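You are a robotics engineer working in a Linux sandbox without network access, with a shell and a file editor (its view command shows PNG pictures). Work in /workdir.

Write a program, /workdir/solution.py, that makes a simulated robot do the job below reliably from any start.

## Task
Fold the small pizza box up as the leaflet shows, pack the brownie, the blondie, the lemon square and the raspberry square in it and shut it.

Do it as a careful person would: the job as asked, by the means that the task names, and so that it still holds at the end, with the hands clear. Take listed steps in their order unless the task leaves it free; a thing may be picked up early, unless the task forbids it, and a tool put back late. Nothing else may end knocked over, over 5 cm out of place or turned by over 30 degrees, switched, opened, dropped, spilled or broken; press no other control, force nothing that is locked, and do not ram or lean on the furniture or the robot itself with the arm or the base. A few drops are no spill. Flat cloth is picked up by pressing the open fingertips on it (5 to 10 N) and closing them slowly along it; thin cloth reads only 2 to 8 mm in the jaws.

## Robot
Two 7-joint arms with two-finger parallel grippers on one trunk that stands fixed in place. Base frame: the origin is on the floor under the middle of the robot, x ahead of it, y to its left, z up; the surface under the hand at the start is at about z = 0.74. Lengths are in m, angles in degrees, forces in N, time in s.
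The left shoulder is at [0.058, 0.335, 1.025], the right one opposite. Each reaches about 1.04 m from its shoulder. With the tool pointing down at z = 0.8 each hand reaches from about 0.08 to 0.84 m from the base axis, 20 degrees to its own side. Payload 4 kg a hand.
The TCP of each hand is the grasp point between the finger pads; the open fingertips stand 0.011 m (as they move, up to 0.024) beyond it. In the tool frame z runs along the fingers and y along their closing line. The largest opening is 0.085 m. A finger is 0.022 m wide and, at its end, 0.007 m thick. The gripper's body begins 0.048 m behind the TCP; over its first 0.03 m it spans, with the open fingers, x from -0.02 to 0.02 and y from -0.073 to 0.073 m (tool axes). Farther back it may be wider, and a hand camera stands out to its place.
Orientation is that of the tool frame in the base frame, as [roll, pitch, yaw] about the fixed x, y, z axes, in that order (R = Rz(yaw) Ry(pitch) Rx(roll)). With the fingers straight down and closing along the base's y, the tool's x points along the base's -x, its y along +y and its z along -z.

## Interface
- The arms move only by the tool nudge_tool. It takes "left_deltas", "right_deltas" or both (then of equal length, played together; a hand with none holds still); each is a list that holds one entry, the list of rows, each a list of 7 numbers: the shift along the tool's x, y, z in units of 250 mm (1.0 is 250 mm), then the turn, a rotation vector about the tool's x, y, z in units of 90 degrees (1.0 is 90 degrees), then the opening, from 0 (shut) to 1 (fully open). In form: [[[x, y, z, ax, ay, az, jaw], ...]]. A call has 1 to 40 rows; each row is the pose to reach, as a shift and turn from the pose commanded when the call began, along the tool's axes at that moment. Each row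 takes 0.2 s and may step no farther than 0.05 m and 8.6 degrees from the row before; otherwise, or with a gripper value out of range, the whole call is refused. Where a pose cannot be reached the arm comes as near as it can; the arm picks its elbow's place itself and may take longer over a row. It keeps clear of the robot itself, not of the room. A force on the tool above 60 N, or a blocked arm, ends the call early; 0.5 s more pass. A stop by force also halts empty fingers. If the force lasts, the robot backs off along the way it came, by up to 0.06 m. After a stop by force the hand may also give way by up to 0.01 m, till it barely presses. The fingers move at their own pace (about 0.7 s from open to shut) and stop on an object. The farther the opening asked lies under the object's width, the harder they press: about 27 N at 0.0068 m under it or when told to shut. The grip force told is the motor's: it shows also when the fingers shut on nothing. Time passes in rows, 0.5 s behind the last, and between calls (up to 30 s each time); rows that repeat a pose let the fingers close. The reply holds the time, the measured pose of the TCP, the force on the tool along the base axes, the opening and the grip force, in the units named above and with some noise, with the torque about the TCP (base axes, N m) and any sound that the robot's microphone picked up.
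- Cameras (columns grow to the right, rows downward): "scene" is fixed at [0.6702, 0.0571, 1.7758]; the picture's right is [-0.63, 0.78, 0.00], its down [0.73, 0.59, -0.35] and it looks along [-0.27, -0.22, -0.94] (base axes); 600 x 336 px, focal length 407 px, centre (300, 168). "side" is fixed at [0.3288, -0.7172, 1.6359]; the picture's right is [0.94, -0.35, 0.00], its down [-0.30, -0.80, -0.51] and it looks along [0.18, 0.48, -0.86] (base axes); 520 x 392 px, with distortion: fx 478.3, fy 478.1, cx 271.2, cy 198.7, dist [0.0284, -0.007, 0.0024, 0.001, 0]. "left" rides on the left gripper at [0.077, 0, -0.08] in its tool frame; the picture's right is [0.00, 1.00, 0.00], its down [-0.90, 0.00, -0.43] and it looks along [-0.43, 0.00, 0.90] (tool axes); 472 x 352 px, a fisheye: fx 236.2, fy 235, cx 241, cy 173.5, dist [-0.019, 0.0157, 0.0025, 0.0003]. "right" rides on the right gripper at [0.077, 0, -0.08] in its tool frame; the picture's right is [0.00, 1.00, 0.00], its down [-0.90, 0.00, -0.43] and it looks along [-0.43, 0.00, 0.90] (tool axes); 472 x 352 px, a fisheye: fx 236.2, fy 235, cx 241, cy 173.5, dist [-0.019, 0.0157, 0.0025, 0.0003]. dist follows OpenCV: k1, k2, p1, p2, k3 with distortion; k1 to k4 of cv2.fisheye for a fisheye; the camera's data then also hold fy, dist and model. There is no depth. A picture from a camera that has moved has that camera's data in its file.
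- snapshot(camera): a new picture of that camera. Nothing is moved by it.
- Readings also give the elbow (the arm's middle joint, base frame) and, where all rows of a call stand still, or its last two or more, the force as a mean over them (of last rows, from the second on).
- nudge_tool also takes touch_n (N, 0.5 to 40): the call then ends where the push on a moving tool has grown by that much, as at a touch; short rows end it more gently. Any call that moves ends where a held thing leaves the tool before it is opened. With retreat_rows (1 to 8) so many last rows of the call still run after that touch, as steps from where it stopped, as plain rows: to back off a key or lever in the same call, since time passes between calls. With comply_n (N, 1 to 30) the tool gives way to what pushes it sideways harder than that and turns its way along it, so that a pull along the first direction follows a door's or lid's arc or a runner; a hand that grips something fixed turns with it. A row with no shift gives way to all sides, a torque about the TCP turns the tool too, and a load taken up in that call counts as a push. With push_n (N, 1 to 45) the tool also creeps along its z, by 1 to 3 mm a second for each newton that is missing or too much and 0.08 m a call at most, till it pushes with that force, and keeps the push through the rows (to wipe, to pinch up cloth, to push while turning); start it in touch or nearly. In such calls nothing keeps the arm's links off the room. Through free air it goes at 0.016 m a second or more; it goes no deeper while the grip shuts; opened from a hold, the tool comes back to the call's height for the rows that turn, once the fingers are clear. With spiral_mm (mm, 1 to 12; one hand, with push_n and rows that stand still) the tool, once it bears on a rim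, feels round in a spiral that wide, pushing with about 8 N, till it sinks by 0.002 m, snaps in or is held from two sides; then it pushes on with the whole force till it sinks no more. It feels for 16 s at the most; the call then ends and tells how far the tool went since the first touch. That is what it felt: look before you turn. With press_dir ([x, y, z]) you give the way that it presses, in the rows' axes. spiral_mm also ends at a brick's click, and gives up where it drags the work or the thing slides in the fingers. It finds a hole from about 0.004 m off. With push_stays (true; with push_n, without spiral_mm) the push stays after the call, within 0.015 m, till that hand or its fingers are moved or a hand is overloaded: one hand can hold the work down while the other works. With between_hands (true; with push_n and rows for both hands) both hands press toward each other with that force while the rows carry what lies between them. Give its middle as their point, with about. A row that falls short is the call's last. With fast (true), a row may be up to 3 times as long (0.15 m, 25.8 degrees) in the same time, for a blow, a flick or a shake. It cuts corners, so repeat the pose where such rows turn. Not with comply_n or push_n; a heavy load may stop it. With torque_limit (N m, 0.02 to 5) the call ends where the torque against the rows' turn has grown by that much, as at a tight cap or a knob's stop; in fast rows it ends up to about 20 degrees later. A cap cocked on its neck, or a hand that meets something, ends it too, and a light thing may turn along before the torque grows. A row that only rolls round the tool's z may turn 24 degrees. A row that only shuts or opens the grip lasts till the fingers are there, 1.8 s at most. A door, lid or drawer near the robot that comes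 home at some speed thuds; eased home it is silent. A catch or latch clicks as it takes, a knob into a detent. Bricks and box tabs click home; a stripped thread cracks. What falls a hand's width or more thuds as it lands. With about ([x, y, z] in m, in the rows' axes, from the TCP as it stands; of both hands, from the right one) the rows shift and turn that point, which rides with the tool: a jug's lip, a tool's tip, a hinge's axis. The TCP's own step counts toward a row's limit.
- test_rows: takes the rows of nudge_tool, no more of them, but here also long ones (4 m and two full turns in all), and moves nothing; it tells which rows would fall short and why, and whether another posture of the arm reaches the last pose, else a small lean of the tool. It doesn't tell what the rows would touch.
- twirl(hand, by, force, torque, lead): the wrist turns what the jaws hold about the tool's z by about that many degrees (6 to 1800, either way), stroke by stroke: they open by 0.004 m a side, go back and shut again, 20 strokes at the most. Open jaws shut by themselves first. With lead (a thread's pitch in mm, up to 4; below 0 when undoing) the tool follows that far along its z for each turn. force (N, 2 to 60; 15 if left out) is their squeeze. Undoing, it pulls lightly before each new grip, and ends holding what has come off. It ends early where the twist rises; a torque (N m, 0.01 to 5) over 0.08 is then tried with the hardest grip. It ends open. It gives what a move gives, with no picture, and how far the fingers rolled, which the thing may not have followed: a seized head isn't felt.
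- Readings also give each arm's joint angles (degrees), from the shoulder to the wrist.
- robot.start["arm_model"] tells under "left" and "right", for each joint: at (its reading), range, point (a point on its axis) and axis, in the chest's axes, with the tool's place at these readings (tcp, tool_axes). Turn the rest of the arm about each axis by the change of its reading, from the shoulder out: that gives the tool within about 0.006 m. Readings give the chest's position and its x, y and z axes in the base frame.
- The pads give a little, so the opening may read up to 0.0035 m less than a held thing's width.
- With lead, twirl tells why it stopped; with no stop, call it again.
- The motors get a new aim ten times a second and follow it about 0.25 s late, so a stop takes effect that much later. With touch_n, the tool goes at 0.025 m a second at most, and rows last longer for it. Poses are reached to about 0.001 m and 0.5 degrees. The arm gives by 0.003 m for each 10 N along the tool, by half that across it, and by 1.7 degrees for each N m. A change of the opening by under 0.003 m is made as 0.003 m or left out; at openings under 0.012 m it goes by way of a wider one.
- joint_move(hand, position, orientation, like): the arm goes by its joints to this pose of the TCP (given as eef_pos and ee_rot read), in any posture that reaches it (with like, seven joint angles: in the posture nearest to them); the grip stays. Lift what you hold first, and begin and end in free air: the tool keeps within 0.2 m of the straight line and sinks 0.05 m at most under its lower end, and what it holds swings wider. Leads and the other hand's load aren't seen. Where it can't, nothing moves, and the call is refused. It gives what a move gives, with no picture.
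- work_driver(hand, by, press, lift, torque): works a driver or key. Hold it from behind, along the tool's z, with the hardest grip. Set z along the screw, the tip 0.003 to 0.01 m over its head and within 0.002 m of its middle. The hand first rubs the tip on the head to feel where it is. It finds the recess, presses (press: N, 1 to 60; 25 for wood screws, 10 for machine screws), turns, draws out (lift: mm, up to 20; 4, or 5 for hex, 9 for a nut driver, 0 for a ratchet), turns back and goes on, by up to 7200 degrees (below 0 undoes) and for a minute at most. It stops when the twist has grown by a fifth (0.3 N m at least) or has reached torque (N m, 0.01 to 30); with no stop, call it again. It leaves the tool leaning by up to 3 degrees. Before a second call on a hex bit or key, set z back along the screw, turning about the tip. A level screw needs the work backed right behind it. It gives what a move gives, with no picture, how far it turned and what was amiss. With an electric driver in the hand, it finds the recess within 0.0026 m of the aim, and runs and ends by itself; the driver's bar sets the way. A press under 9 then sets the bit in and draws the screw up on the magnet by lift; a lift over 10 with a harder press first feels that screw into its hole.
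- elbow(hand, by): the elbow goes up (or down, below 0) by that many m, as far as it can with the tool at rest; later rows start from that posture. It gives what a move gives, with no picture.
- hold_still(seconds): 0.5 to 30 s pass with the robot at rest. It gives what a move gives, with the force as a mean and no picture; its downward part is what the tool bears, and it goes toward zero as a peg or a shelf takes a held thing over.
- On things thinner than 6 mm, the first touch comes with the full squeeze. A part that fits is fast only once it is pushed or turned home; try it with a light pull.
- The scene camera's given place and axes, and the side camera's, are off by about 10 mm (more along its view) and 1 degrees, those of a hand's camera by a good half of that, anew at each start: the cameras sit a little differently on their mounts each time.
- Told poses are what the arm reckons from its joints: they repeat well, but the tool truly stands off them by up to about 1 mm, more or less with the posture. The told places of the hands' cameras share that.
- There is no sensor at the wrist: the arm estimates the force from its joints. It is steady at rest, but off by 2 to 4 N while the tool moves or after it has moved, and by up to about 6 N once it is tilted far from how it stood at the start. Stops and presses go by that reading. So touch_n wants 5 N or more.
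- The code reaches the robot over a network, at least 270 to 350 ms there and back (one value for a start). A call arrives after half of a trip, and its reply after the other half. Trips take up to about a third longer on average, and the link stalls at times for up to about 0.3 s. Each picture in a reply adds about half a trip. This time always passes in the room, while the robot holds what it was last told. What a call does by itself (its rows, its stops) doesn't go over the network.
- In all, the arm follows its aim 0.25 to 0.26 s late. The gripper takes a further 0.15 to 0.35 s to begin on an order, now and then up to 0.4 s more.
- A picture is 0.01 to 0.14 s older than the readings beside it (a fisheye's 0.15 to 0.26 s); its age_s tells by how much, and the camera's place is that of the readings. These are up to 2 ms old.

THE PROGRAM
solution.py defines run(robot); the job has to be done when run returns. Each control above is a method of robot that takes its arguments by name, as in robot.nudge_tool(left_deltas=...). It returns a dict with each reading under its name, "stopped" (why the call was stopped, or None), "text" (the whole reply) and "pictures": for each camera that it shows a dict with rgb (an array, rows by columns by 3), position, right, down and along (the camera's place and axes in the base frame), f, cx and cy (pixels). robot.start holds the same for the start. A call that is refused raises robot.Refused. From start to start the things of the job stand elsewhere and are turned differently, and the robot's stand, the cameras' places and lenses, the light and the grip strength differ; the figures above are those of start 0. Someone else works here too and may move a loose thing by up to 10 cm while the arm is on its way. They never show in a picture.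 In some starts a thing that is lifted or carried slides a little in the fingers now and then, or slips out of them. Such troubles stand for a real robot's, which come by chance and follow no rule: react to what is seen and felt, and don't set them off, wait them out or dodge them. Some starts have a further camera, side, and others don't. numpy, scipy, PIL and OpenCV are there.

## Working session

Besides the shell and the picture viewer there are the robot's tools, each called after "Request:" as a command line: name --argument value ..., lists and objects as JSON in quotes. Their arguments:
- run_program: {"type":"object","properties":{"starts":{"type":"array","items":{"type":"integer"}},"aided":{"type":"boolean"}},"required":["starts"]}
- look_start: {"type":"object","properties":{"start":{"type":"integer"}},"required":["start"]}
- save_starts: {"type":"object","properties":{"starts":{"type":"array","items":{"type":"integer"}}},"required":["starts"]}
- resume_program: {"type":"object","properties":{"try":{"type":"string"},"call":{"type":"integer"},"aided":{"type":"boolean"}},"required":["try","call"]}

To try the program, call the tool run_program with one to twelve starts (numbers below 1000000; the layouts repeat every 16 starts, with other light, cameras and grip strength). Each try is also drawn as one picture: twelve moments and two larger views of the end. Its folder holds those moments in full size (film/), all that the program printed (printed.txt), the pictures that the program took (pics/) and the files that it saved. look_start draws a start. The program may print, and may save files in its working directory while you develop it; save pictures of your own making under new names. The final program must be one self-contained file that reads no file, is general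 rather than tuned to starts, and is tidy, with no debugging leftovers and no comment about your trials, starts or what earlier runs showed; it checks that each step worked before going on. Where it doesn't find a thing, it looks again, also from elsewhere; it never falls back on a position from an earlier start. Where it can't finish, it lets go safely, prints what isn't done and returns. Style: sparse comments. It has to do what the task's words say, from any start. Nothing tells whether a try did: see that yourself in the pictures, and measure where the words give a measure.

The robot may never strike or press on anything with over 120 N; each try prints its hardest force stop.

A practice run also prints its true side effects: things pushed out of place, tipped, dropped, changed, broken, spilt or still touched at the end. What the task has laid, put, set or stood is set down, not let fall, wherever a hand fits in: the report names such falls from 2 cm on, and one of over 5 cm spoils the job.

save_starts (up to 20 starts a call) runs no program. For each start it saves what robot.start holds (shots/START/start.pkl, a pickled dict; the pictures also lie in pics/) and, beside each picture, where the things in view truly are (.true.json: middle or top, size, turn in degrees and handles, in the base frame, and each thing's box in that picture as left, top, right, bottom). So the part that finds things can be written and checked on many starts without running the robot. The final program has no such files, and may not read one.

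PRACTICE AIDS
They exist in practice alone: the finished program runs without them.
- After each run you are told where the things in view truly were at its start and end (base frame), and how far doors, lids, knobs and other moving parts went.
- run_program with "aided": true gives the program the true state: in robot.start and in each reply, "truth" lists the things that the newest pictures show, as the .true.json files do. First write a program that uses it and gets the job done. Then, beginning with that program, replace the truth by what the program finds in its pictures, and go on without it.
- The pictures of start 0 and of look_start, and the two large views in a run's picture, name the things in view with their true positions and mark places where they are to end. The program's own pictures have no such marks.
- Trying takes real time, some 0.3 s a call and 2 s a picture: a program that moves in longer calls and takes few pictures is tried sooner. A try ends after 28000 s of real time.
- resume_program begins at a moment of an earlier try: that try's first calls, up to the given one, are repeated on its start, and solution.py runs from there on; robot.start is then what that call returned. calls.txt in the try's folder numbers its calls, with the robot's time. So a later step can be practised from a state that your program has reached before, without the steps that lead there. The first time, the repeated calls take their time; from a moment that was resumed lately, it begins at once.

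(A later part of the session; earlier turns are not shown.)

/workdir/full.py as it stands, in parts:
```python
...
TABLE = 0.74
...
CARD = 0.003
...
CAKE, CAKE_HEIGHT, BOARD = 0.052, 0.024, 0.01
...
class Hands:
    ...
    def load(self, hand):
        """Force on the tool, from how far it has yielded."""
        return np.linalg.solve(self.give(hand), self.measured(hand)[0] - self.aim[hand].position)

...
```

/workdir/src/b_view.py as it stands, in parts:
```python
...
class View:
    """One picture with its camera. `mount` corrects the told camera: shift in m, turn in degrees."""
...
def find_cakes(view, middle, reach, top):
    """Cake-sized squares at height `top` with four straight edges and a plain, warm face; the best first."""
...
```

```bash
cd /workdir; cat src/e_job*
```

```text
# How the idle hand holds the card down: hand, spot, heading, lean away from the working hand.
HOLD_FOR_NEAR_SIDE = 'right', (0.04, 0), -30, (12, -24)
HOLD_FOR_FAR_SIDE = 'left', (-0.035, 0), -180, (-4, 24)
HOLD_FOR_FRONT = 'right', (0, -0.048), 0, (0, -25)
HOLD_FOR_LID = 'left', (0, -0.222), -90, (0, 38)
HOLD_FOR_BACK = 'right', (0, -0.168), -90, (0, -15)
FINGER = 0.007
GRIPS = 0.055, 0.0512, 0.0478  # openings; closing in small steps leaves no dent
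GRIP_HEIGHT, CARRY = 0.006, 0.07  # of the fingertips, over a cake's foot and over the table
SPOTS = [(0.035, -0.035), (-0.035, -0.035), (0.035, 0.031), (-0.035, 0.031)]


def arc(angle):
    return np.array([cosd(angle), sind(angle)])


def inner_wall_point(wall, curl, distance):
    """(y, z) on the inner wall's outer face; `curl` is the angle of both upper creases together."""
    return ((WALL, CARD / 2) + RISE * arc(wall) + RIM * arc(wall + curl / 2) + distance * arc(wall + curl)
            + CARD / 2 * arc(wall + curl - 90))


class Job(Bench):
    def work(self, hand, path, pushes, **options):
        """Moves the working hand while the holding hand braces against its pushes."""
        self.hands.move(**{hand: path, self.holder: [self.bracing(push) for push in pushes]}, **options)

    def press_edge(self, hand, edge, push):
        """Slides the finger along the table against an edge, and corrects the box's place by where it stops."""
        out = rot(Z, self.state['yaw']) @ push / np.linalg.norm(push)
        clear = shifted(edge, out * 0.006)
        self.hands.go(hand, shifted(clear, Z * 0.005))
        self.work(hand, [self.pressed(hand, clear, Z * 7), self.pressed(hand, edge, push + Z * 7)], [0 * Z, -push],
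                  step=0.004)
        error = (self.hands.measured(hand)[0] - edge.position) @ out
        if abs(error) > 0.007:
            raise Setback('the finger missed the edge')
        self.state.update(x=self.state['x'] + error * out[0], y=self.state['y'] + error * out[1])
        self.work(hand, [self.pressed(hand, shifted(edge, out * error), push + Z * 4)], [-push], step=0.004)

    def fold(self, name, hand, crease, out, length, heading, lean, over, attempt):
        """Raises a panel by friction on its edge, then bends it on to `over` and waits for the crease to set."""
        hands, out, grip = self.hands, np.r_[out, 0.0], 18 + 3 * attempt

        def at(r, z):
            return self.resting(np.r_[crease, z] + out * (r + FINGER), heading, lean)

        def rising(angle):
            share = np.interp(angle, (32, 80), (1, 0))
            force = grip * share * (out * cosd(angle) + Z * sind(angle)) if flat else 0 * Z
            return self.pressed(hand, at(*arc(angle) * (length - 0.012 * (1 - share * flat))), force), -force

        def bending(angle):
            radius = length - 0.012 + 0.014 * (name in WINGS.values()) * np.interp(angle, (125, 165), (0, 1))
            r, z = arc(angle) * (radius, min(radius, length)) + CARD / 2 * (arc(angle - 90) + (0, 1))
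            return self.pose(np.r_[crease, z] + out * (r + FINGER), heading, lean)

        start = self.state.get(name, 0)
        flat = start < 30
        r, z = arc(0 if flat else start) * length + (0.006, 0 if flat else -0.012)
        hands.travel(**{hand: at(r, max(z, 0) + 0.025)})
        self.look()
        if flat:
            self.press_edge(hand, at(length, 0), out * grip)
            self.work(hand, *zip(*map(rising, range(8, 33, 8))), step=0.003)
            if hands.load(hand) @ rot(Z, self.state['yaw']) @ out < 4:
                raise Setback(f'the finger slipped off the {name}')
        else:
            hands.go(hand, at(r, z), step=0.01)
        self.work(hand, *zip(*map(rising, np.linspace(min(max(start, 40), 90), 90, 6))), step=0.006)
        self.state[name] = 85
        self.look()
        hands.go(hand, [bending(angle) for angle in np.linspace(95, over, 10)], step=0.008)
        hands.wait(9)
        hands.go(hand, [bending(angle) for angle in np.linspace(over, 70, 7)] + [at(length * 0.45, 0.07)], step=0.015)

    def side(self, s, attempt):
        hand, heading = ('left', 90) if s < 0 else ('right', -90)
        self.hold(*(HOLD_FOR_NEAR_SIDE if s < 0 else HOLD_FOR_FAR_SIDE))
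        self.fold(SIDES[s], hand, (s * SIDE, 0), (s, 0), SIDE_LENGTH, heading, (0, 0), 174, attempt)
        self.state.update({SIDES[s]: 90, EARS[s, 1]: -45, EARS[s, -1]: -45})
        self.hands.travel(**{hand: self.pose((s * 0.02, -s * 0.05, 0.1), heading)}, height=0.07)
        if self.measure(SIDES[s], [self.view(hand)], range(0, 116, 3)) < 80:
            raise Setback(f'the {SIDES[s]} is not up')

    def ear(self, s, t, attempt):
        """An ear digs into the flat wall under it if its side leans in, so the side is eased out and the push kept low."""
        hands = self.hands
        hand, heading = ('left', 90) if t > 0 else ('right', -90)
        self.hold(*(HOLD_FOR_FRONT if t > 0 else HOLD_FOR_FAR_SIDE))

        def finger(point):
            cramped = max(0, 0.32 - self.point(point)[0]) if hand == 'right' else 0
            return self.pose(point, heading, (185 * cramped, 0))

        def at(angle, z=0.015):
            along, behind = np.array([[-sind(angle), cosd(angle), 0], [cosd(angle), sind(angle), 0]]) * (s, t, 0)
            return finger((s * SIDE, t * EAR, z) + along * np.interp(angle, (45, 120), (0.049, 0.036))
                          + behind * (CARD / 2 + np.abs(behind) @ (0.01, 0.011, 0)))

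        if self.state[SIDES[s]] > 85:
            inside = [finger((s * (SIDE - gap), t * 0.064, z)) for gap, z in [(0.032, 0.07), (0.032, 0.036), (0, 0.036)]]
            hands.travel(**{hand: inside[0]}, height=0.07)
            hands.go(hand, inside[1:] + inside[1::-1], step=0.012)
            self.state[SIDES[s]] = 83
        hands.travel(**{hand: at(-70, 0.07)}, height=0.07)
        self.look()
        hands.go(hand, [at(-70), at(-45)], step=0.012)
        if not hands.go(hand, [at(angle) for angle in range(-30, 61, 15)], step=0.012, touch_n=12):
            raise Setback(f'the {EARS[s, t]} jammed')
        hands.go(hand, [at(angle, 0.015 + (angle - 60) / 13000) for angle in np.linspace(75, 152, 7)], step=0.012)
        hands.wait(9)
        hands.go(hand, [at(angle, 0.022) for angle in np.linspace(152, 70, 6)] + [at(70, 0.08)], step=0.015, rest=1)
        self.state[EARS[s, t]] = 90
        if self.measure(EARS[s, t], [self.view(hand)], range(-60, 121, 5)) < 60:
            raise Setback(f'the {EARS[s, t]} is not in')

    def square_sides(self):
        """Nudges the sides upright, which lowers the ears so that the wall's top can come down on them."""
        for s in SIDES:
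            def at(gap, z=0.036):
                return self.pose((s * (SIDE + CARD / 2 + FINGER + gap), 0.05, z), 90)

            self.hands.travel(left=at(0.018, 0.07), height=0.1)
            self.hands.move(left=[at(0.018), at(-0.006), at(0.01)], step=0.005)
            self.state[SIDES[s]] = 91

    def curl_front(self, attempt):
        """Lifts the front's edge, stands the front wall up and curls the inner wall over the ears."""
        hands, edge = self.hands, WALL + RISE + RIM + INNER_LENGTH

        def at(y, z):
            return self.pose((0, y + FINGER, z), -180)

        hands.travel(left=at(edge + 0.006, 0.025))
        self.look()
        push = Y * (19 + 3 * attempt)
        self.press_edge('left', at(edge, 0), push)
        path = [self.pressed('left', at(*(0.146, 0) + arc(angle) * (edge - 0.146)), push @ Y * np.r_[0, arc(min(angle, 40))])
                for angle in range(8, 57, 8)]
        self.work('left', path, [-push], step=0.003, rest=15)
        if hands.load('left')[1] < 3:
            raise Setback('the finger slipped off the front edge')
        self.work('left', [at(edge - 0.005, 0.03), at(edge + 0.006, 0.015), at(edge + 0.005, 0.002)], [0 * Y], step=0.012)
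        stages = [(0, 16, 1), (6, 28, 4), (15, 42, 4), (35, 52, 4), (60, 55, 3), (90, 55, 2), (93, 80, 0), (93, 100, 0),
                  (93, 115, 0), (93, 130, 0)]
        self.work('left', [at(*inner_wall_point(wall, curl, 0.036) - (deeper / 1000, 0)) for wall, curl, deeper in stages],
                  [-push, -push / 2, 0 * Y], step=0.005)
        hands.wait(8)
        back = [at(*inner_wall_point(wall, curl, 0.036)) for wall, curl in [(90, 100), (80, 75), (55, 60)]]
        hands.move(left=back + [at(0.15, 0.1)], step=0.012)
        self.state.update({'front wall': 47, 'wall top': 17, 'inner wall': 61})

    def lock_front(self):
        """Pinches the inner wall against the front wall and presses on their top till the tabs click home."""
        hands = self.hands

        def jaws(outer, inner):
            gap = np.subtract(inner, outer)
            turn = pointing(-180, (0, np.degrees(np.arctan2(gap[1], -gap[0])))) @ rot(Y, -24)
            return tip_at(self.point((-0.015, *np.add(outer, inner) / 2)), rot(Z, self.state['yaw']) @ turn, np.hypot(*gap))

        def wide(wall):
            outer = (WALL, CARD / 2) + 0.04 * arc(wall) + CARD / 2 * arc(wall - 90)
            return jaws(outer, outer + 0.084 * arc(130))

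        def pinch(opening):
            return jaws((EAR + 0.005, 0.014), (EAR - 0.005, 0.014))._replace(opening=opening)

        approach = [shifted(wide(35), (0, 0.03, 0.06)), shifted(wide(35), (0, 0.025, 0.015))]
        raising = [wide(wall) for wall in (35, 45, 60, 75, 93)]
        closing = [jaws((WALL - 0.0005, z), inner_wall_point(92, curl, 0.037)) for curl, z in
                   [(60, 0.04), (100, 0.037), (120, 0.03), (140, 0.022), (155, 0.017), (168, 0.015), (180, 0.014)]]
        hands.travel(left=approach[0])
        self.look()
        hands.move(left=[approach[1], raising[0]])
        hands.move(left=raising, step=0.008)
        clicks = hands.clicks
        for pose in closing:
            hands.move(left=pose, step=0.004, turn=3, rest=2)
        for _ in range(5):
            hands.move(left=pinch(0), rest=12)
            gap = hands.reply['left_grip_width']
            hands.move(left=pinch(gap + 0.002), rest=4)
            if gap < 0.0135:
                break
        self.holder = None
        top = self.pose((0.06, 0.087, 0.056), -90)
        hands.travel(right=shifted(top, Z * 0.02), height=0.08)
        for force in (36, 42, 48):
            hands.move(right=[top, self.pressed('right', top, Z * force)], step=0.004, rest=1)
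            for opening in (0, 0.0105):
                hands.move(left=pinch(opening), rest=4)
            if hands.clicks > clicks:
                break
        hands.move(right=[top, shifted(top, Z * 0.04)], step=0.012)
        self.park('right')
        if hands.clicks == clicks:
            hands.move(left=(approach + raising + closing)[::-1], step=0.008, turn=5)
            raise Setback('the tabs did not click')
        hands.move(left=pinch(0.04), rest=3)
        hands.travel(left=self.pose((0, 0.08, 0.14), -90, opening=0.04))

    def front(self, attempt):
        self.hold(*HOLD_FOR_FRONT)
        if self.state.get('front wall', 0) < 30:
            self.curl_front(attempt)
        self.square_sides()
        self.lock_front()
        locked = ['front wall', 'wall top', 'inner wall', EARS[1, 1], EARS[-1, 1], *SIDES.values()]
        self.state.update(dict.fromkeys(locked, 90))
        if self.measure('front wall', [self.view('left')], range(30, 91, 3)) < 78:
            raise Setback('the front wall is not locked')
        self.state.update(dict.fromkeys(locked, 90))
        self.fixed.update(locked)

    def around_holder(self):
        self.hands.travel(right=self.pose((0, -0.37, 0.12), -90, (0, -18)))

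    def wing(self, s, attempt):
        self.hold(*HOLD_FOR_LID)
        self.fold(WINGS[s], 'right', (s * WING, -0.226), (s, 0), WING_LENGTH, -90, (0, -18), 168, attempt)
        self.around_holder()
        self.state[WINGS[s]] = 101
        if self.measure(WINGS[s], [self.view(hand) for hand in HANDS], range(0, 131, 3)) < 94:
            raise Setback(f'the {WINGS[s]} is not up')

    def flap(self, attempt):
        """The flap is left springy, so that it catches behind the front wall."""
        self.hold(*HOLD_FOR_LID)
        self.fold('flap', 'right', (0, -FLAP), (0, -1), FLAP_LENGTH, 0, (0, 0), 112, attempt)
        self.hands.travel(right=self.pose((0, -0.37, 0.12), -90))
        self.state['flap'] = 65
        if self.measure('flap', [self.view(hand) for hand in HANDS], range(0, 121, 3)) < 50:
            raise Setback('the flap is not up')

    def back_wall(self, attempt):
        """Bends the back wall's crease by tipping the tray up while the lid is held, and lays the tray down again."""
        hands, lean = self.hands, 35
        self.hold(*HOLD_FOR_BACK)

        def at(angle, preload):
            normal, tangent, width = arc(angle), arc(angle + 90), arc(180 - lean)
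            along = 0.031 - 0.011 * (width @ tangent) if width @ normal < 0 else 0.009 + 0.011 * (width @ tangent)
            y, z = (-WALL, CARD / 2) + normal * (0.1845 - preload + 0.011 * abs(width @ normal)) + tangent * along
            return self.pose((0, y, z), -90, (0, lean))

        preload = 0.008 + 0.003 * attempt
        hands.travel(left=at(0, -0.015), height=0.09)
        self.look()
        self.work('left', [at(0, preload)], [-12 * Y], step=0.005)
        self.work('left', [at(angle, preload - angle / 30000) for angle in range(5, 91, 5)],
                  [-12 * Y * cosd(angle) for angle in range(5, 91, 5)], step=0.02)
        hands.wait(9)
        lowering = [at(angle, 0.005) for angle in range(80, -1, -10)] + [at(0, 0), at(0, -0.01)]
        rising = [self.pose((0, *(-WALL, 0.005) + 0.0765 * arc(180 - angle)), -90, (0, 0.4 * angle - 15))
                  for angle in range(0, 71, 14)]
        hands.move(left=lowering, right=[hands.aim['right']] * 6 + rising, step=0.048)
        self.holder = None
        hands.travel(left=self.pose((0, 0.05, 0.14), -90), right=self.pose((0, -0.3, 0.22), -90), height=0.2)
        self.state.update({'back wall': 20, 'lid': -3})
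        if self.measure('back wall', [self.view(hand) for hand in HANDS], range(0, 61, 2)) < 6:
            raise Setback('the back wall was not bent')

    def cakes_near(self, middle, reach):
        """Cakes in the left hand's view, each at the height of what it lies on: box, bare table or board."""
        view, cakes = self.view('left'), []
        ring = np.c_[0.042 * arc(np.arange(0, 360, 15)).T, np.full(24, -CAKE_HEIGHT)]

        def ground(place):
            x, y, _ = self.inside(place)
            if abs(x) < SIDE and abs(y) < WALL:
                return CARD
            return 0 if view.sample(view.table, view.project(place + ring), 0).mean() > 0.55 else BOARD

        for cake in find_cakes(view, middle, reach, TABLE + BOARD + CAKE_HEIGHT):
            height = ground(cake.place)
            if height == BOARD:
                cakes.append(cake)
            else:
                cakes += find_cakes(view, cake.place[:2], 0.055, TABLE + height + CAKE_HEIGHT)[:1]
        return [cake for cake in cakes if self.table[tuple(np.round(cells(cake.place)[::-1]).astype(int))]]

    def spot_of(self, cake, slack=0.013):
        return next((spot for spot in SPOTS if np.abs(self.inside(cake.place)[:2] - spot).max() < slack), None)

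    def look_in_box(self):
        """The spots that are still free, and the cakes that lie in the box beside their spots."""
        self.hands.travel(left=self.pose((0, 0.05, 0.14), -90, opening=0.06))
        view = self.view('left')
        self.refit([view])
        cakes = find_cakes(view, self.point((0, 0, 0))[:2], 0.115, TABLE + CARD + CAKE_HEIGHT)
        cakes = [cake for cake in cakes if np.abs(self.inside(cake.place)[:2]).max() < 0.07]
        taken = [self.spot_of(cake) for cake in cakes]
        return [spot for spot in SPOTS if spot not in taken], [cake for cake in cakes if not self.spot_of(cake)]

    def loose_cakes(self):
        """Looks over the table, from further places if need be, for cakes that are not yet packed."""
        for x, y in ((0.48, 0.24), (0.48, 0.05), (0.4, 0.4), (0.45, -0.15), (0.35, 0.1), (0.56, 0.3)):
            self.hands.travel(left=above(x, y, 0.28, -90), height=0.2)
            cakes = [cake for cake in self.cakes_near((x + 0.03, y), 0.27) if not self.spot_of(cake)]
            if cakes:
                return cakes
        raise Setback('no cake was found')

    def room(self, cake, heading, cakes):
        """How free the places of both fingers beside a cake are of other cakes and of the box's walls."""
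        gaps = [0.02]
        for side in (-0.04, 0.04):
            finger = cake.place + rot(Z, heading) @ Y * side
            gaps.append(abs((np.abs(self.inside(finger)[:2]) - (SIDE, EAR)).max()) - 0.008)
            gaps += [np.abs((finger - other.place) @ rot(Z, other.yaw))[:2].max() - CAKE / 2 - 0.008
                     for other in cakes if other is not cake]
        return min(gaps)

    def pick(self, cakes):
        """Takes the cake with the most room around it, looking again from close by till it lies still."""
        hands, choices = self.hands, cakes
        for _ in range(5):
            cake, heading = max(((cake, cake.yaw + quarter) for cake in choices for quarter in (-90, 0)),
                                key=lambda choice: self.room(*choice, cakes) - abs(choice[1] + 90) * 2e-5)
            if np.linalg.norm((hands.aim['left'].position - cake.place)[:2]) < 0.008 and choices is not cakes:
                break
            hands.travel(left=tip_at(np.r_[cake.place[:2], TABLE + CARRY], pointing(heading), 0.066), height=CARRY)
            cakes = self.cakes_near(cake.place[:2], 0.15)
            choices = sorted((other for other in cakes if not self.spot_of(other, 0.007)),
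                             key=lambda other: np.linalg.norm(other.place - cake.place))[:1]
            if not choices:
                raise Setback('the cake is gone')
        grip = tip_at(cake.place + Z * (GRIP_HEIGHT - CAKE_HEIGHT), pointing(heading), 0.066)
        hands.move(left=tip_at(np.r_[cake.place[:2], TABLE + CARRY], pointing(heading), 0.066))
        if not hands.move(left=[shifted(grip, Z * 0.025), grip], step=0.01, touch_n=5):
            raise Setback('a finger met something beside the cake')
        for opening in GRIPS:
            hands.move(left=grip._replace(opening=opening), rest=4)
        if not self.holds_cake():
            raise Setback('the cake was not gripped')
        return hands.aim['left']

    def holds_cake(self):
        for _ in range(4):
            if self.hands.reply['left_gripper_force'] > 0.45:
                return True
            self.hands.wait(0.5)
        return False

    def carry(self, goal):
        """Takes the cake to above `goal`, low over the table and higher only near the box."""
        start, path = self.hands.aim['left'], []
        spin = Rotation.from_matrix(start.turn.T @ goal.turn).as_rotvec(degrees=True)
        for share in np.linspace(0, 1, 2 + int(np.linalg.norm(goal.position - start.position) / 0.025)):
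            place = start.position + (goal.position - start.position) * share
            x, y, _ = self.inside(place)
            height = CARRY if abs(x) < 0.15 and y < 0.15 else CARRY - 0.022
            path.append(tip_at(np.r_[place[:2], TABLE + height], start.turn @ rot(spin, share), start.opening))
        self.hands.move(left=path, step=0.03, rest=1)

    def set_down(self, pose):
        self.hands.move(left=shifted(pose, Z * 0.012), step=0.02)
        self.hands.move(left=pose, step=0.004)
        self.hands.move(left=pose._replace(opening=0.058), rest=3)

    def pack(self, count, attempt):
        self.park('right')
        free, astray = self.look_in_box()
        if len(SPOTS) - len(free) >= count:
            return
        grip = self.pick(astray or self.loose_cakes())
        goal = self.pose((*free[0], CARD + GRIP_HEIGHT), -90, opening=grip.opening)
        self.carry(goal)
        if not self.holds_cake():
            raise Setback('the cake slipped out of the fingers')
        if fit([self.view('left')], self.state, {'x': 0.002, 'y': 0.002}, (5, 5))[1] < 0.6:
            self.carry(grip)
            self.set_down(grip)
            raise Setback('the box is not where it was')
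        self.set_down(goal)
        if len(SPOTS) - len(self.look_in_box()[0]) < count:
            raise Setback('the cake is not in its place')

    def shut(self, attempt):
        """The right hand swings back wall and lid over, then spans them while the left tucks the flap in."""
        hands = self.hands

        def on_lid(wall, slope, distance):
            return (-WALL, CARD / 2) + RISE * arc(180 - wall) + distance * arc(180 - slope) + CARD / 2 * arc(270 - slope)

        def at(y, z, lean=-30, opening=0.0):
            return self.pose((0, y, z), 0, (0, lean), opening, (0, -opening / 2 - FINGER))

        def span(gape, slack=-0.001):
            y, z = on_lid(90, 180 - gape, 0.072)
            return at(y, z, -gape - 10, (y + WALL + CARD / 2 + slack) / cosd(gape + 10) - FINGER)

        def tuck(y, z, lean=20):
            return self.pose((0, y, z), -90, (0, lean), offset=(0.011, 0))

        hands.travel(left=tuck(0.11, 0.07, 35), right=at(-0.36, 0.05), height=0.15)
        self.look()
        hands.move(left=tuck(0.096, 0.03, 35), right=at(-0.36, 0.025), step=0.02)
        hands.move(right=[at(-0.295, 0.025)] + [at(*on_lid(angle, angle, 0.16)) for angle in range(15, 91, 15)]
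                   + [at(*on_lid(90, 110, 0.155))], step=0.025)
        hands.move(left=[tuck(0.11, 0.05, 30), tuck(0.14, 0.09)])
        stages = [(120, 0.13, 0.02), (130, 0.11, 0.05), (140, 0.09, 0.082), (150, 0.075, 0.082), (160, 0.072, 0.082)]
        hands.move(right=[at(*on_lid(90, slope, distance), -30, opening) for slope, distance, opening in stages], step=0.015)
        hands.move(right=span(17), step=0.005, rest=3)
        hands.move(left=[tuck(0.112, 0.088), tuck(0.097, 0.082), tuck(0.085, 0.074), tuck(0.066, 0.07)], step=0.005)
        for gape, y, z in [(14, 0.067, 0.064), (11, 0.07, 0.062), (8, 0.074, 0.062)]:
            hands.move(left=tuck(y, z), right=span(gape), step=0.004)
        hands.move(left=[tuck(0.11, 0.07), tuck(0.12, 0.1)], step=0.01)
        hands.move(right=[span(gape) for gape in (4, 0, -4)], step=0.004)
        top = self.resting((0, 0.065, RISE + CARD), -90, (0, 20))
        hands.move(left=[shifted(top, Z * 0.04), top, self.pressed('left', top, Z * 10)], step=0.008)
        hands.wait(10)
        hands.move(right=[span(0, 0.008), span(12, 0.008)], step=0.004, rest=2)
        hands.move(left=[top, shifted(top, Z * 0.03)], step=0.004)
        self.state.update({'back wall': 90, 'lid': 90, 'flap': 90})
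        hands.travel(left=self.pose((0, 0.2, 0.1), 90), right=self.pose((0, -0.15, 0.1), -90))
        hands.wait(10)
        if self.measure('lid', [self.view(hand) for hand in HANDS], range(0, 95, 2)) < 84:
            raise Setback('the lid is not shut')

    def steps(self):
        return ([('find the box', lambda attempt: self.survey()), ('slide it into place', lambda attempt: self.slide())]
                + [(SIDES[s], partial(self.side, s)) for s in (-1, 1)]
                + [(EARS[s, t], partial(self.ear, s, t)) for s, t in ((1, -1), (-1, -1), (-1, 1), (1, 1))]
                + [('front wall', self.front)]
                + [(WINGS[s], partial(self.wing, s)) for s in (1, -1)]
                + [('flap', self.flap), ('back wall', self.back_wall)]
                + [(f'cake {count}', partial(self.pack, count)) for count in (1, 2, 3, 4)]
                + [('shut the lid', self.shut)])


def run(robot):
    job = Job(robot)
    steps = job.steps()
    for i, (name, step) in enumerate(steps):
        for attempt in range(3):
            try:
                if attempt and job.goal is not None:
                    job.regroup()
                step(attempt)
                break
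            except Setback as reason:
                print(f'{name}: {reason}')
        else:
            job.withdraw()
            print('Not done:', ', '.join(name for name, _ in steps[i:]))
            return
    job.withdraw()
    print('The box is folded, packed and shut.')
```

```bash
cd /workdir; cat mk.py dev/harness.py show.py lg.sh build.sh dev/vt.py
```

```text
# python3 mk.py [last] [tries] [try first]  -> dev solution.py
import sys,pickle,glob,subprocess
a=sys.argv[1:]+[None]*4
last=int(a[0] or 99); tries=int(a[1] or 3); first=0; res=''
if a[2]:
    d=sorted(glob.glob(f'runs/{a[2]}*'))[-1]; first=int(a[3]); n,res=pickle.load(open(d+'/ck.pkl','rb'))[first]; print('resume',d[5:],'call',n)
src=''.join(open(f).read() for f in sorted(glob.glob('src/*.py')))
open('full.py','w').write(src)
open('solution.py','w').write(src+f'\n\nFIRST,LAST,TRIES={first},{last},{tries}\nRESUME={res!r}\n'+open('dev/harness.py').read())
subprocess.run([sys.executable,'-c','import solution'])
import pickle, sys, base64, zlib, time as _time, traceback
np.set_printoptions(suppress=True, precision=4, linewidth=200)
_TN={'left side':'far side','right side':'near side','left lid wing':'far wing','right lid wing':'near wing','lid flap':'flap','left front ear':'far front ear','left back ear':'far back ear','right front ear':'near front ear','right back ear':'near back ear'}
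_L=[]; _P=[]; _CK={}; _T={}; _N=[0]; _J=[None]; _C={}
def _ab(n): return ''.join(w[0] for w in n.split()) if ' ' in n else n
def _upd(truth):
    ch=[]
    for d in truth or []:
        n=d['name']; new={}
        if n=='small pizza box': new=dict(x=d['centre'][0],y=d['centre'][1],yaw=wrap(d['yaw']+180),tilt=d.get('tilt',0))
        elif n.startswith('small pizza box') and 'now' in d: new={_TN.get(n[16:],n[16:]):d['now']}
        elif n in ('brownie','blondie','lemon square','raspberry square'):
            if n not in _C or np.linalg.norm(np.subtract(_C[n][:3],d['centre']))>.004:
                if n in _C: ch.append(f"{n[:4]}={d['centre']}/{d['yaw']}")
                _C[n]=[*d['centre'],d['yaw']]
        for k,v in new.items():
            tol=.0015 if k in 'xy' else .9 if k in('yaw','tilt') else 1.9
            if abs(_T.get('_'+k,0)-v)>tol: ch.append(f"{_ab(k)}={v:.3f}" if k in 'xy' else f"{_ab(k)}={v:.0f}"); _T['_'+k]=v
            _T[k]=v
    return ' '.join(ch)
class _Proxy:
    def __init__(s,r): s.r=r; s.start=r.start; s.Refused=r.Refused
    def __getattr__(s,name):
        def f(**kw):
            st=[]; fr=sys._getframe(1)
            while fr:
                if fr.f_code.co_name not in ('call','move','go','work','wait','view','<lambda>','<listcomp>','run','_run','f','g','<module>') and fr.f_code.co_filename==f.__code__.co_filename and not fr.f_code.co_name.startswith('_'): st.append(f'{fr.f_code.co_name}')
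                fr=fr.f_back
            try: r=getattr(s.r,name)(**kw)
            except s.r.Refused as e:
                _N[0]+=1; _L.append(f'REFUSED {st} {e}'); raise
            _N[0]+=1
            ch=_upd(r.get('truth'))
            if name=='snapshot':
                p=dict(r['pictures'][kw['camera']]); p.update(cam=kw['camera'],tag=f'{len(_P)} {st[0]}<{st[min(1,len(st)-1)]}',truth=dict(_T),cakes=dict(_C),state=dict(_J[0].state),mount=_J[0].mounts.get(kw['camera'],np.zeros(6)).copy()); _P.append(p)
                if ch: _L.append(f'[{_N[0]}] snap {len(_P)-1} {ch}')
                return r
            F=' '.join(f"{h[0].upper()}{np.round(r[h+'_wrist_force']).astype(int).tolist()}".replace(' ','') for h in HANDS if np.linalg.norm(r[h+'_wrist_force'])>5.5)
            G=' '.join(f"g{h[0]}={r[h+'_grip_width']:.4f}/{r[h+'_gripper_force']}" for h in HANDS if r[h+'_gripper_force']>0.2 and _J[0].hands.aim[h].opening+r[h+'_grip_width']>0.003)
            extra=[l[:160] for l in r['text'].split('\n') if not l.startswith(('time','left_','right_','chest','left joints','right joints','truth')) and 'as much as was asked' not in l and l.strip() and ('heard' in l or 'short' in l or 'reach' in l or 'stopped' in l)]
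            if ch or extra or G or st[0] not in ('travel','ready') : _L.append(f"[{_N[0]}] {r['time']:.0f}s {'<'.join(st[:2])} {F} {G} {ch}"+''.join('\n     !! '+l for l in extra))
            return r
        return f
_refit=Bench.refit
def _r2(self,views,spans=(14,9,5,3,3)):
    try: _refit(self,views,spans)
    except Setback: _L.append('   refit FAILED'); raise
    finally:
        s=self.state
        if 'x' in _T:
            e=[(s['x']-_T['x'])*1000,(s['y']-_T['y'])*1000,wrap(s['yaw']-_T['yaw'])]
            _L.append(f"   fit p{len(_P)-1} err {e[0]:.1f} {e[1]:.1f} {e[2]:.1f} sh{_S[0]:.2f} "+' '.join(f"{_ab(k)}={s[k]:.0f}/{_T.get(k,0):.0f}" for k in PANELS if s.get(k) and abs(s[k]-_T.get(k,0))>5))
Bench.refit=_r2
_S=[0]; _fit=fit
def fit(*a,**k):
    r=_fit(*a,**k); _S[0]=r[1]; return r
_measure=Bench.measure
def _m2(self,name,*a,**k):
    r=_measure(self,name,*a,**k); _L.append(f'   MEASURE {name} {r:.0f} true {_T.get(name,0):.0f}'); return r
Bench.measure=_m2
_init=Job.__init__
def _i2(self,robot):
    _J[0]=self; _init(self,robot)
    if RESUME:
        d=pickle.loads(zlib.decompress(base64.b64decode(RESUME)))
        _N[0]=d.pop('N'); _T.update(d.pop('T')); _C.update(d.pop('C')); h=d.pop('hands')
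        self.hands.aim={k:Pose(*v) for k,v in h[0].items()}
        self.hands.told={k:(self.hands.aim[k] if v is None else Pose(*v)) for k,v in h[1].items()}
        for k in HANDS: self.hands.arms[k].__dict__.update(h[2][k])
        d['contact']=d['contact'] and Pose(*d['contact']); self.__dict__.update(d)
Job.__init__=_i2
_steps=Job.steps
def _s2(self):
    def wrapped(i,name,step):
        def g(attempt):
            if not attempt:
                d={k:v for k,v in self.__dict__.items() if k!='hands'}; H=self.hands
                d.update(N=_N[0],T=_T,C=_C,contact=self.contact and tuple(self.contact),hands=({k:tuple(v) for k,v in H.aim.items()},{k:None if v is H.aim[k] else tuple(v) for k,v in H.told.items()},{k:v.__dict__ for k,v in H.arms.items()}))
                _CK[i]=(_N[0],base64.b64encode(zlib.compress(pickle.dumps(d))).decode())
            _L.append(f'=== {i} {name} (attempt {attempt}) call {_N[0]} t={self.hands.reply["time"]:.0f}')
            if attempt>=TRIES: raise KeyboardInterrupt
            try: step(attempt)
            except Setback as e:
                _L.append(f'   SETBACK {e}')
                if attempt+1>=TRIES and TRIES<3: raise KeyboardInterrupt
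                raise
        return g
    return [(n,wrapped(i,n,s)) for i,(n,s) in enumerate(_steps(self))][FIRST:LAST+1]
Job.steps=_s2
_run=run
def run(robot):
    try:
        _run(_Proxy(robot))
    except KeyboardInterrupt: pass
    except Exception: _L.append(traceback.format_exc())
    finally:
        _L.append('END '+' '.join(f'{_ab(k)}={v:.0f}' for k,v in _T.items() if k[0]!='_' and k not in 'xy')+f' t={_J[0].hands.reply["time"]:.0f} cpu={_time.process_time():.0f}')
        open('log.txt','w').write('\n'.join(_L)+'\n'); pickle.dump(_P,open('pics.pkl','wb')); pickle.dump(_CK,open('ck.pkl','wb'))
# python3 show.py RUN "[idx]" cols scale : pictures with the model at the estimated state before the fit (magenta)
import sys
exec(open('/workdir/dev/vt.py').read())
d=sorted(glob.glob(f'/workdir/runs/{sys.argv[1]}*'))[-1]
P=pickle.load(open(d+'/pics.pkl','rb')); ims=[]
for i in eval(sys.argv[2]):
    p=P[i]; v=View(p,p['cam'],p['mount']); st=p['truth'] if len(sys.argv)>5 else p['state']
    ims.append(draw(v,st,float(sys.argv[4]),14,p['cam'][0]+' '+p['tag']))
sheet(ims,int(sys.argv[3]))
# sh lg.sh [run-prefix] [grep -v pattern]
for d in $(ls -d runs/${1:-$(ls runs | tail -1 | cut -c1-3)}*); do echo "# $d"; grep -v "${2:-^$}" $d/log.txt | sed 's/  */ /g' | cut -c1-${W:-200}; done
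cd /workdir; cat src/a_model.py src/b_view.py src/c_hands.py src/d_work.py src/e_job.py > full.py
cp full.py solution.py
if [ -n "$1" ]; then printf '\n\n%s\n' "$1" >> solution.py; cat dev/harness.py >> solution.py; fi
python3 -c "import solution"
import pickle,glob,json,time
exec(open('/workdir/src/a_model.py').read()); exec(open('/workdir/src/b_view.py').read())
np.set_printoptions(suppress=True, precision=4, linewidth=200)
TN={'left side':'far side','right side':'near side','left lid wing':'far wing','right lid wing':'near wing','lid flap':'flap','left front ear':'far front ear','left back ear':'far back ear','right front ear':'near front ear','right back ear':'near back ear'}
def tstate(truth):
    s={}
    for d in truth:
        n=d['name']
        if n=='small pizza box': s.update(x=d['centre'][0],y=d['centre'][1],yaw=wrap(d['yaw']+180))
        elif n.startswith('small pizza box') and 'now' in d: s[TN.get(n[16:],n[16:])]=d['now']
    return s
def draw(v,state,sc=2,span=4,text=''):
    im=cv2.resize(v.rgb.astype(np.uint8),None,fx=sc,fy=sc,interpolation=cv2.INTER_CUBIC).copy()
    px=v.project(outlines(state)[0])
    for p in np.split(px,CUTS,axis=1): cv2.polylines(im,[np.round(((p[1]+.5)*sc-.5)*16).astype(np.int32)],True,(255,0,255),1,cv2.LINE_AA,4)
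    for t in v.match(state,span)[3]: cv2.circle(im,tuple(np.round(((t+.5)*sc-.5)*16).astype(int)),24,(0,255,0),-1,cv2.LINE_AA,4)
    cv2.putText(im,text,(4,16),0,0.55,(255,255,0),2)
    return im
def sheet(ims,nc,name='a'):
    while len(ims)%nc: ims.append(ims[0]*0)
    cv2.imwrite(f'/workdir/pics/{name}.png',np.vstack([np.hstack(ims[i:i+nc]) for i in range(0,len(ims),nc)])[...,::-1])
POSE={'x':.02,'y':.02,'yaw':5}
```

```bash
cd /workdir; sh lg.sh 044 | head -60; python3 show.py 044 "[5,6,7,8]" 2 1.6
```

```text
# runs/044_start0
=== 15 cake 3 (attempt 0) call 295 t=746
 fit p0 err -0.0 0.3 -0.1 sh1.00 wt=87/92 flap=55/61 ffe=83/90 nfe=83/90
[303] 763s pick<pack 
[304] 766s pick<pack 
[305] 769s pick<pack 
[306] 770s pick<pack gl=0.0516/0.6 
[307] 773s pick<pack gl=0.0473/1.8 
[308] 777s carry<pack gl=0.0473/1.4 lemo=[0.47, -0.163, 0.814]/-89.0
[310] 779s set_down<pack gl=0.0473/1.3 lemo=[0.471, -0.163, 0.765]/-89.0
[311] 780s set_down<pack gl=0.0473/2.1 lemo=[0.471, -0.163, 0.755]/-89.0
[312] 783s set_down<pack 
 fit p4 err 0.9 0.5 -0.3 sh1.00 wt=86/92 flap=55/61 ffe=83/90 nfe=83/90
=== 16 cake 4 (attempt 0) call 314 t=785
 fit p5 err 0.6 0.5 -0.3 sh1.00 wt=86/92 flap=55/61 ffe=83/90 nfe=83/90
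 SETBACK the cake is gone
[322] 798s withdraw<regroup 
[324] 806s travel<park gl=0.0000/19.5 
[329] 816s travel<park gr=0.0000/21.2 
 fit p9 err 1.1 0.4 -0.3 sh1.00 wt=86/92 nfe=84/90
=== 16 cake 4 (attempt 1) call 329 t=816
 fit p10 err 0.8 1.0 -0.3 sh1.00 wt=85/92 nfe=83/90
 SETBACK the cake is gone
[337] 832s withdraw<regroup 
[339] 840s travel<park gl=0.0000/22.0 
[344] 850s travel<park gr=0.0000/21.4 
 fit p14 err 0.5 -0.2 -0.4 sh1.00 wt=85/92 ffe=85/90 nfe=83/90
=== 16 cake 4 (attempt 2) call 344 t=850
 fit p15 err 0.6 0.9 -0.2 sh1.00 wt=85/92 nfe=83/90
 SETBACK the cake is gone
[352] 866s withdraw 
END yaw=1 tilt=0 bw=26 nbe=89 ns=92 fbe=90 fs=91 lid=-2 nw=101 fw=90 nfe=90 wt=92 ffe=90 iw=88 fw=101 flap=61 t=869 cpu=12
```

View /workdir/pics/a.png

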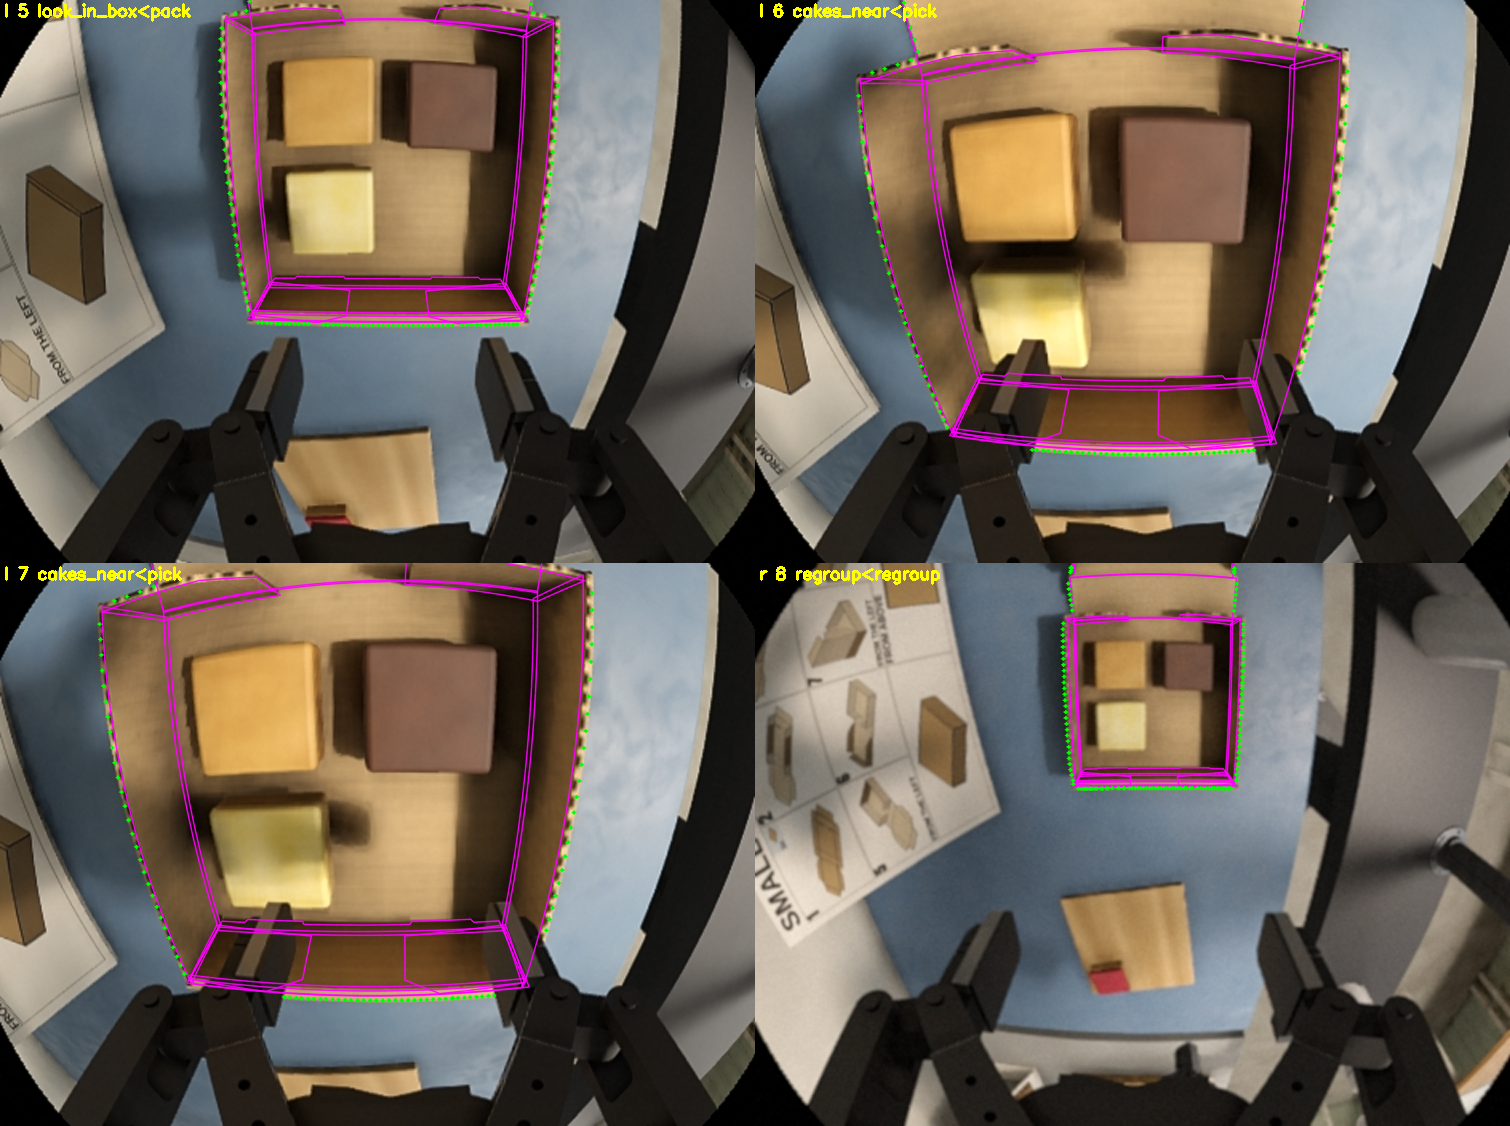

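```bash
cd /workdir
cat > t.py <<'E'
exec(open('/workdir/dev/vt.py').read())
import sys
for run in ('040','041','042','043','044'):
    d=sorted(glob.glob(f'/workdir/runs/{run}*'))[-1]
    P=pickle.load(open(d+'/pics.pkl','rb'))
    for p in P:
        if 'look_in_box' in p['tag'] or 'cakes_near' in p['tag']:
            v=View(p,p['cam'],p['mount']); s=p['truth']
            if 'look_in_box' in p['tag']:
                c=find_cakes(v,(s['x'],s['y']),.115,TABLE+CARD+CAKE_HEIGHT)
            else:
                c=find_cakes(v,np.array(p['position'][:2])+(0,.07),.2,TABLE+BOARD+CAKE_HEIGHT)
            out=[]
            for k in c:
                n,t=min(p['cakes'].items(),key=lambda it:np.linalg.norm(k.place[:2]-it[1][:2]))
                e=np.linalg.norm(k.place[:2]-t[:2])
                out.append(f"{n[:4] if e<.015 else 'FALSE'} {k.score:.2f} {np.round(k.colour,2)}")
            print(run,p['tag'],' | '.join(out))
E
python3 t.py
```

```text
041 0 look_in_box<pack 
041 1 cakes_near<loose_cakes brow 0.68 [4.71 4.4  4.18] | lemo 0.67 [5.56 5.49 5.19] | rasp 0.59 [5.24 4.31 4.34] | blon 0.59 [5.26 4.99 4.37]
041 2 cakes_near<pick brow 0.77 [4.86 4.63 4.48] | rasp 0.65 [5.26 4.44 4.45] | blon 0.57 [5.29 5.04 4.51]
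041 4 look_in_box<pack blon 0.48 [5.5  5.26 4.7 ]
041 5 look_in_box<pack blon 0.45 [5.41 5.17 4.59]
041 6 cakes_near<loose_cakes lemo 0.68 [5.57 5.51 5.21] | brow 0.67 [4.73 4.43 4.2 ] | rasp 0.62 [5.26 4.33 4.36]
041 7 cakes_near<pick lemo 0.60 [5.55 5.49 5.18] | brow 0.53 [4.53 4.2  3.97]
041 9 look_in_box<pack brow 0.70 [5.04 4.75 4.56] | blon 0.56 [5.52 5.27 4.71]
041 10 look_in_box<pack brow 0.70 [4.95 4.66 4.47] | blon 0.57 [5.42 5.18 4.62]
041 11 cakes_near<loose_cakes lemo 0.67 [5.58 5.54 5.24] | rasp 0.61 [5.29 4.36 4.39]
041 12 cakes_near<pick lemo 0.55 [5.58 5.52 5.25] | rasp 0.54 [4.85 3.83 3.87]
042 0 look_in_box<pack 
042 1 cakes_near<loose_cakes lemo 0.67 [5.51 5.44 5.12] | brow 0.66 [4.65 4.34 4.11] | blon 0.60 [5.2  4.93 4.3 ] | rasp 0.60 [5.18 4.24 4.28]
042 2 cakes_near<pick brow 0.77 [4.83 4.6  4.44] | rasp 0.64 [5.23 4.41 4.42] | blon 0.55 [5.26 5.   4.46]
043 0 look_in_box<pack 
043 1 cakes_near<loose_cakes lemo 0.68 [5.51 5.44 5.12] | brow 0.67 [4.65 4.33 4.1 ] | rasp 0.60 [5.18 4.23 4.27] | blon 0.59 [5.21 4.93 4.29]
043 2 cakes_near<pick brow 0.76 [4.82 4.59 4.43] | rasp 0.64 [5.23 4.4  4.41] | blon 0.57 [5.25 5.   4.46]
043 4 look_in_box<pack blon 0.58 [5.41 5.16 4.57]
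043 5 look_in_box<pack blon 0.58 [5.44 5.19 4.59]
043 6 cakes_near<loose_cakes lemo 0.67 [5.53 5.46 5.14] | brow 0.66 [4.67 4.35 4.12] | rasp 0.62 [5.2  4.26 4.29]
043 7 cakes_near<pick lemo 0.59 [5.55 5.48 5.16] | brow 0.54 [4.46 4.14 3.91]
043 9 look_in_box<pack brow 0.67 [4.97 4.68 4.49] | blon 0.59 [5.46 5.21 4.61]
043 10 look_in_box<pack brow 0.67 [4.96 4.67 4.48] | blon 0.60 [5.45 5.19 4.6 ]
043 11 cakes_near<loose_cakes lemo 0.68 [5.53 5.45 5.14] | rasp 0.62 [5.2  4.26 4.29]
043 12 cakes_near<pick lemo 0.57 [5.55 5.49 5.19] | rasp 0.53 [4.78 3.77 3.8 ]
043 14 look_in_box<pack lemo 0.70 [5.55 5.46 5.07] | brow 0.68 [5.   4.71 4.51] | blon 0.62 [5.49 5.24 4.64]
043 17 look_in_box<pack lemo 0.74 [5.41 5.32 4.92] | brow 0.67 [4.86 4.57 4.38] | blon 0.61 [5.34 5.09 4.49] | FALSE 0.38 [5.27 5.1  4.76]
043 18 cakes_near<pick 
043 21 look_in_box<pack brow 0.66 [4.95 4.66 4.46] | blon 0.62 [5.44 5.19 4.6 ]
044 0 look_in_box<pack brow 0.68 [4.93 4.64 4.45] | blon 0.59 [5.41 5.16 4.57]
044 1 cakes_near<loose_cakes lemo 0.67 [5.57 5.51 5.19] | rasp 0.61 [5.25 4.32 4.35]
044 2 cakes_near<pick rasp 0.56 [4.8  3.78 3.82] | lemo 0.56 [5.57 5.51 5.22]
044 4 look_in_box<pack lemo 0.70 [5.47 5.39 5.01] | brow 0.67 [4.89 4.61 4.41] | blon 0.64 [5.38 5.13 4.53] | FALSE 0.38 [5.31 5.13 4.79]
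044 5 look_in_box<pack lemo 0.70 [5.47 5.38 5.  ] | brow 0.67 [4.89 4.6  4.4 ] | blon 0.62 [5.37 5.12 4.53] | FALSE 0.40 [5.3  5.12 4.78]
044 6 cakes_near<pick blon 0.63 [5.48 5.22 4.61] | brow 0.48 [5.   4.71 4.5 ] | FALSE 0.44 [5.39 5.21 4.86]
044 7 cakes_near<pick blon 0.62 [5.45 5.19 4.57] | brow 0.52 [4.97 4.68 4.49]
044 10 look_in_box<pack lemo 0.72 [5.54 5.45 5.07] | brow 0.68 [4.95 4.67 4.47] | blon 0.63 [5.44 5.19 4.6 ] | FALSE 0.38 [5.36 5.19 4.85]
044 11 cakes_near<pick blon 0.65 [5.47 5.21 4.6 ] | brow 0.48 [4.99 4.69 4.49] | FALSE 0.43 [5.37 5.19 4.85]
044 12 cakes_near<pick blon 0.62 [5.48 5.22 4.6 ] | brow 0.47 [5.   4.7  4.49]
044 15 look_in_box<pack lemo 0.73 [5.56 5.49 5.11] | brow 0.68 [4.99 4.71 4.51] | blon 0.62 [5.48 5.23 4.64] | FALSE 0.40 [5.4  5.23 4.89]
044 16 cakes_near<pick blon 0.64 [5.4  5.14 4.53] | brow 0.49 [4.92 4.62 4.42] | FALSE 0.45 [5.31 5.13 4.79]
044 17 cakes_near<pick blon 0.64 [5.36 5.1  4.48] | brow 0.49 [4.87 4.57 4.37]
```

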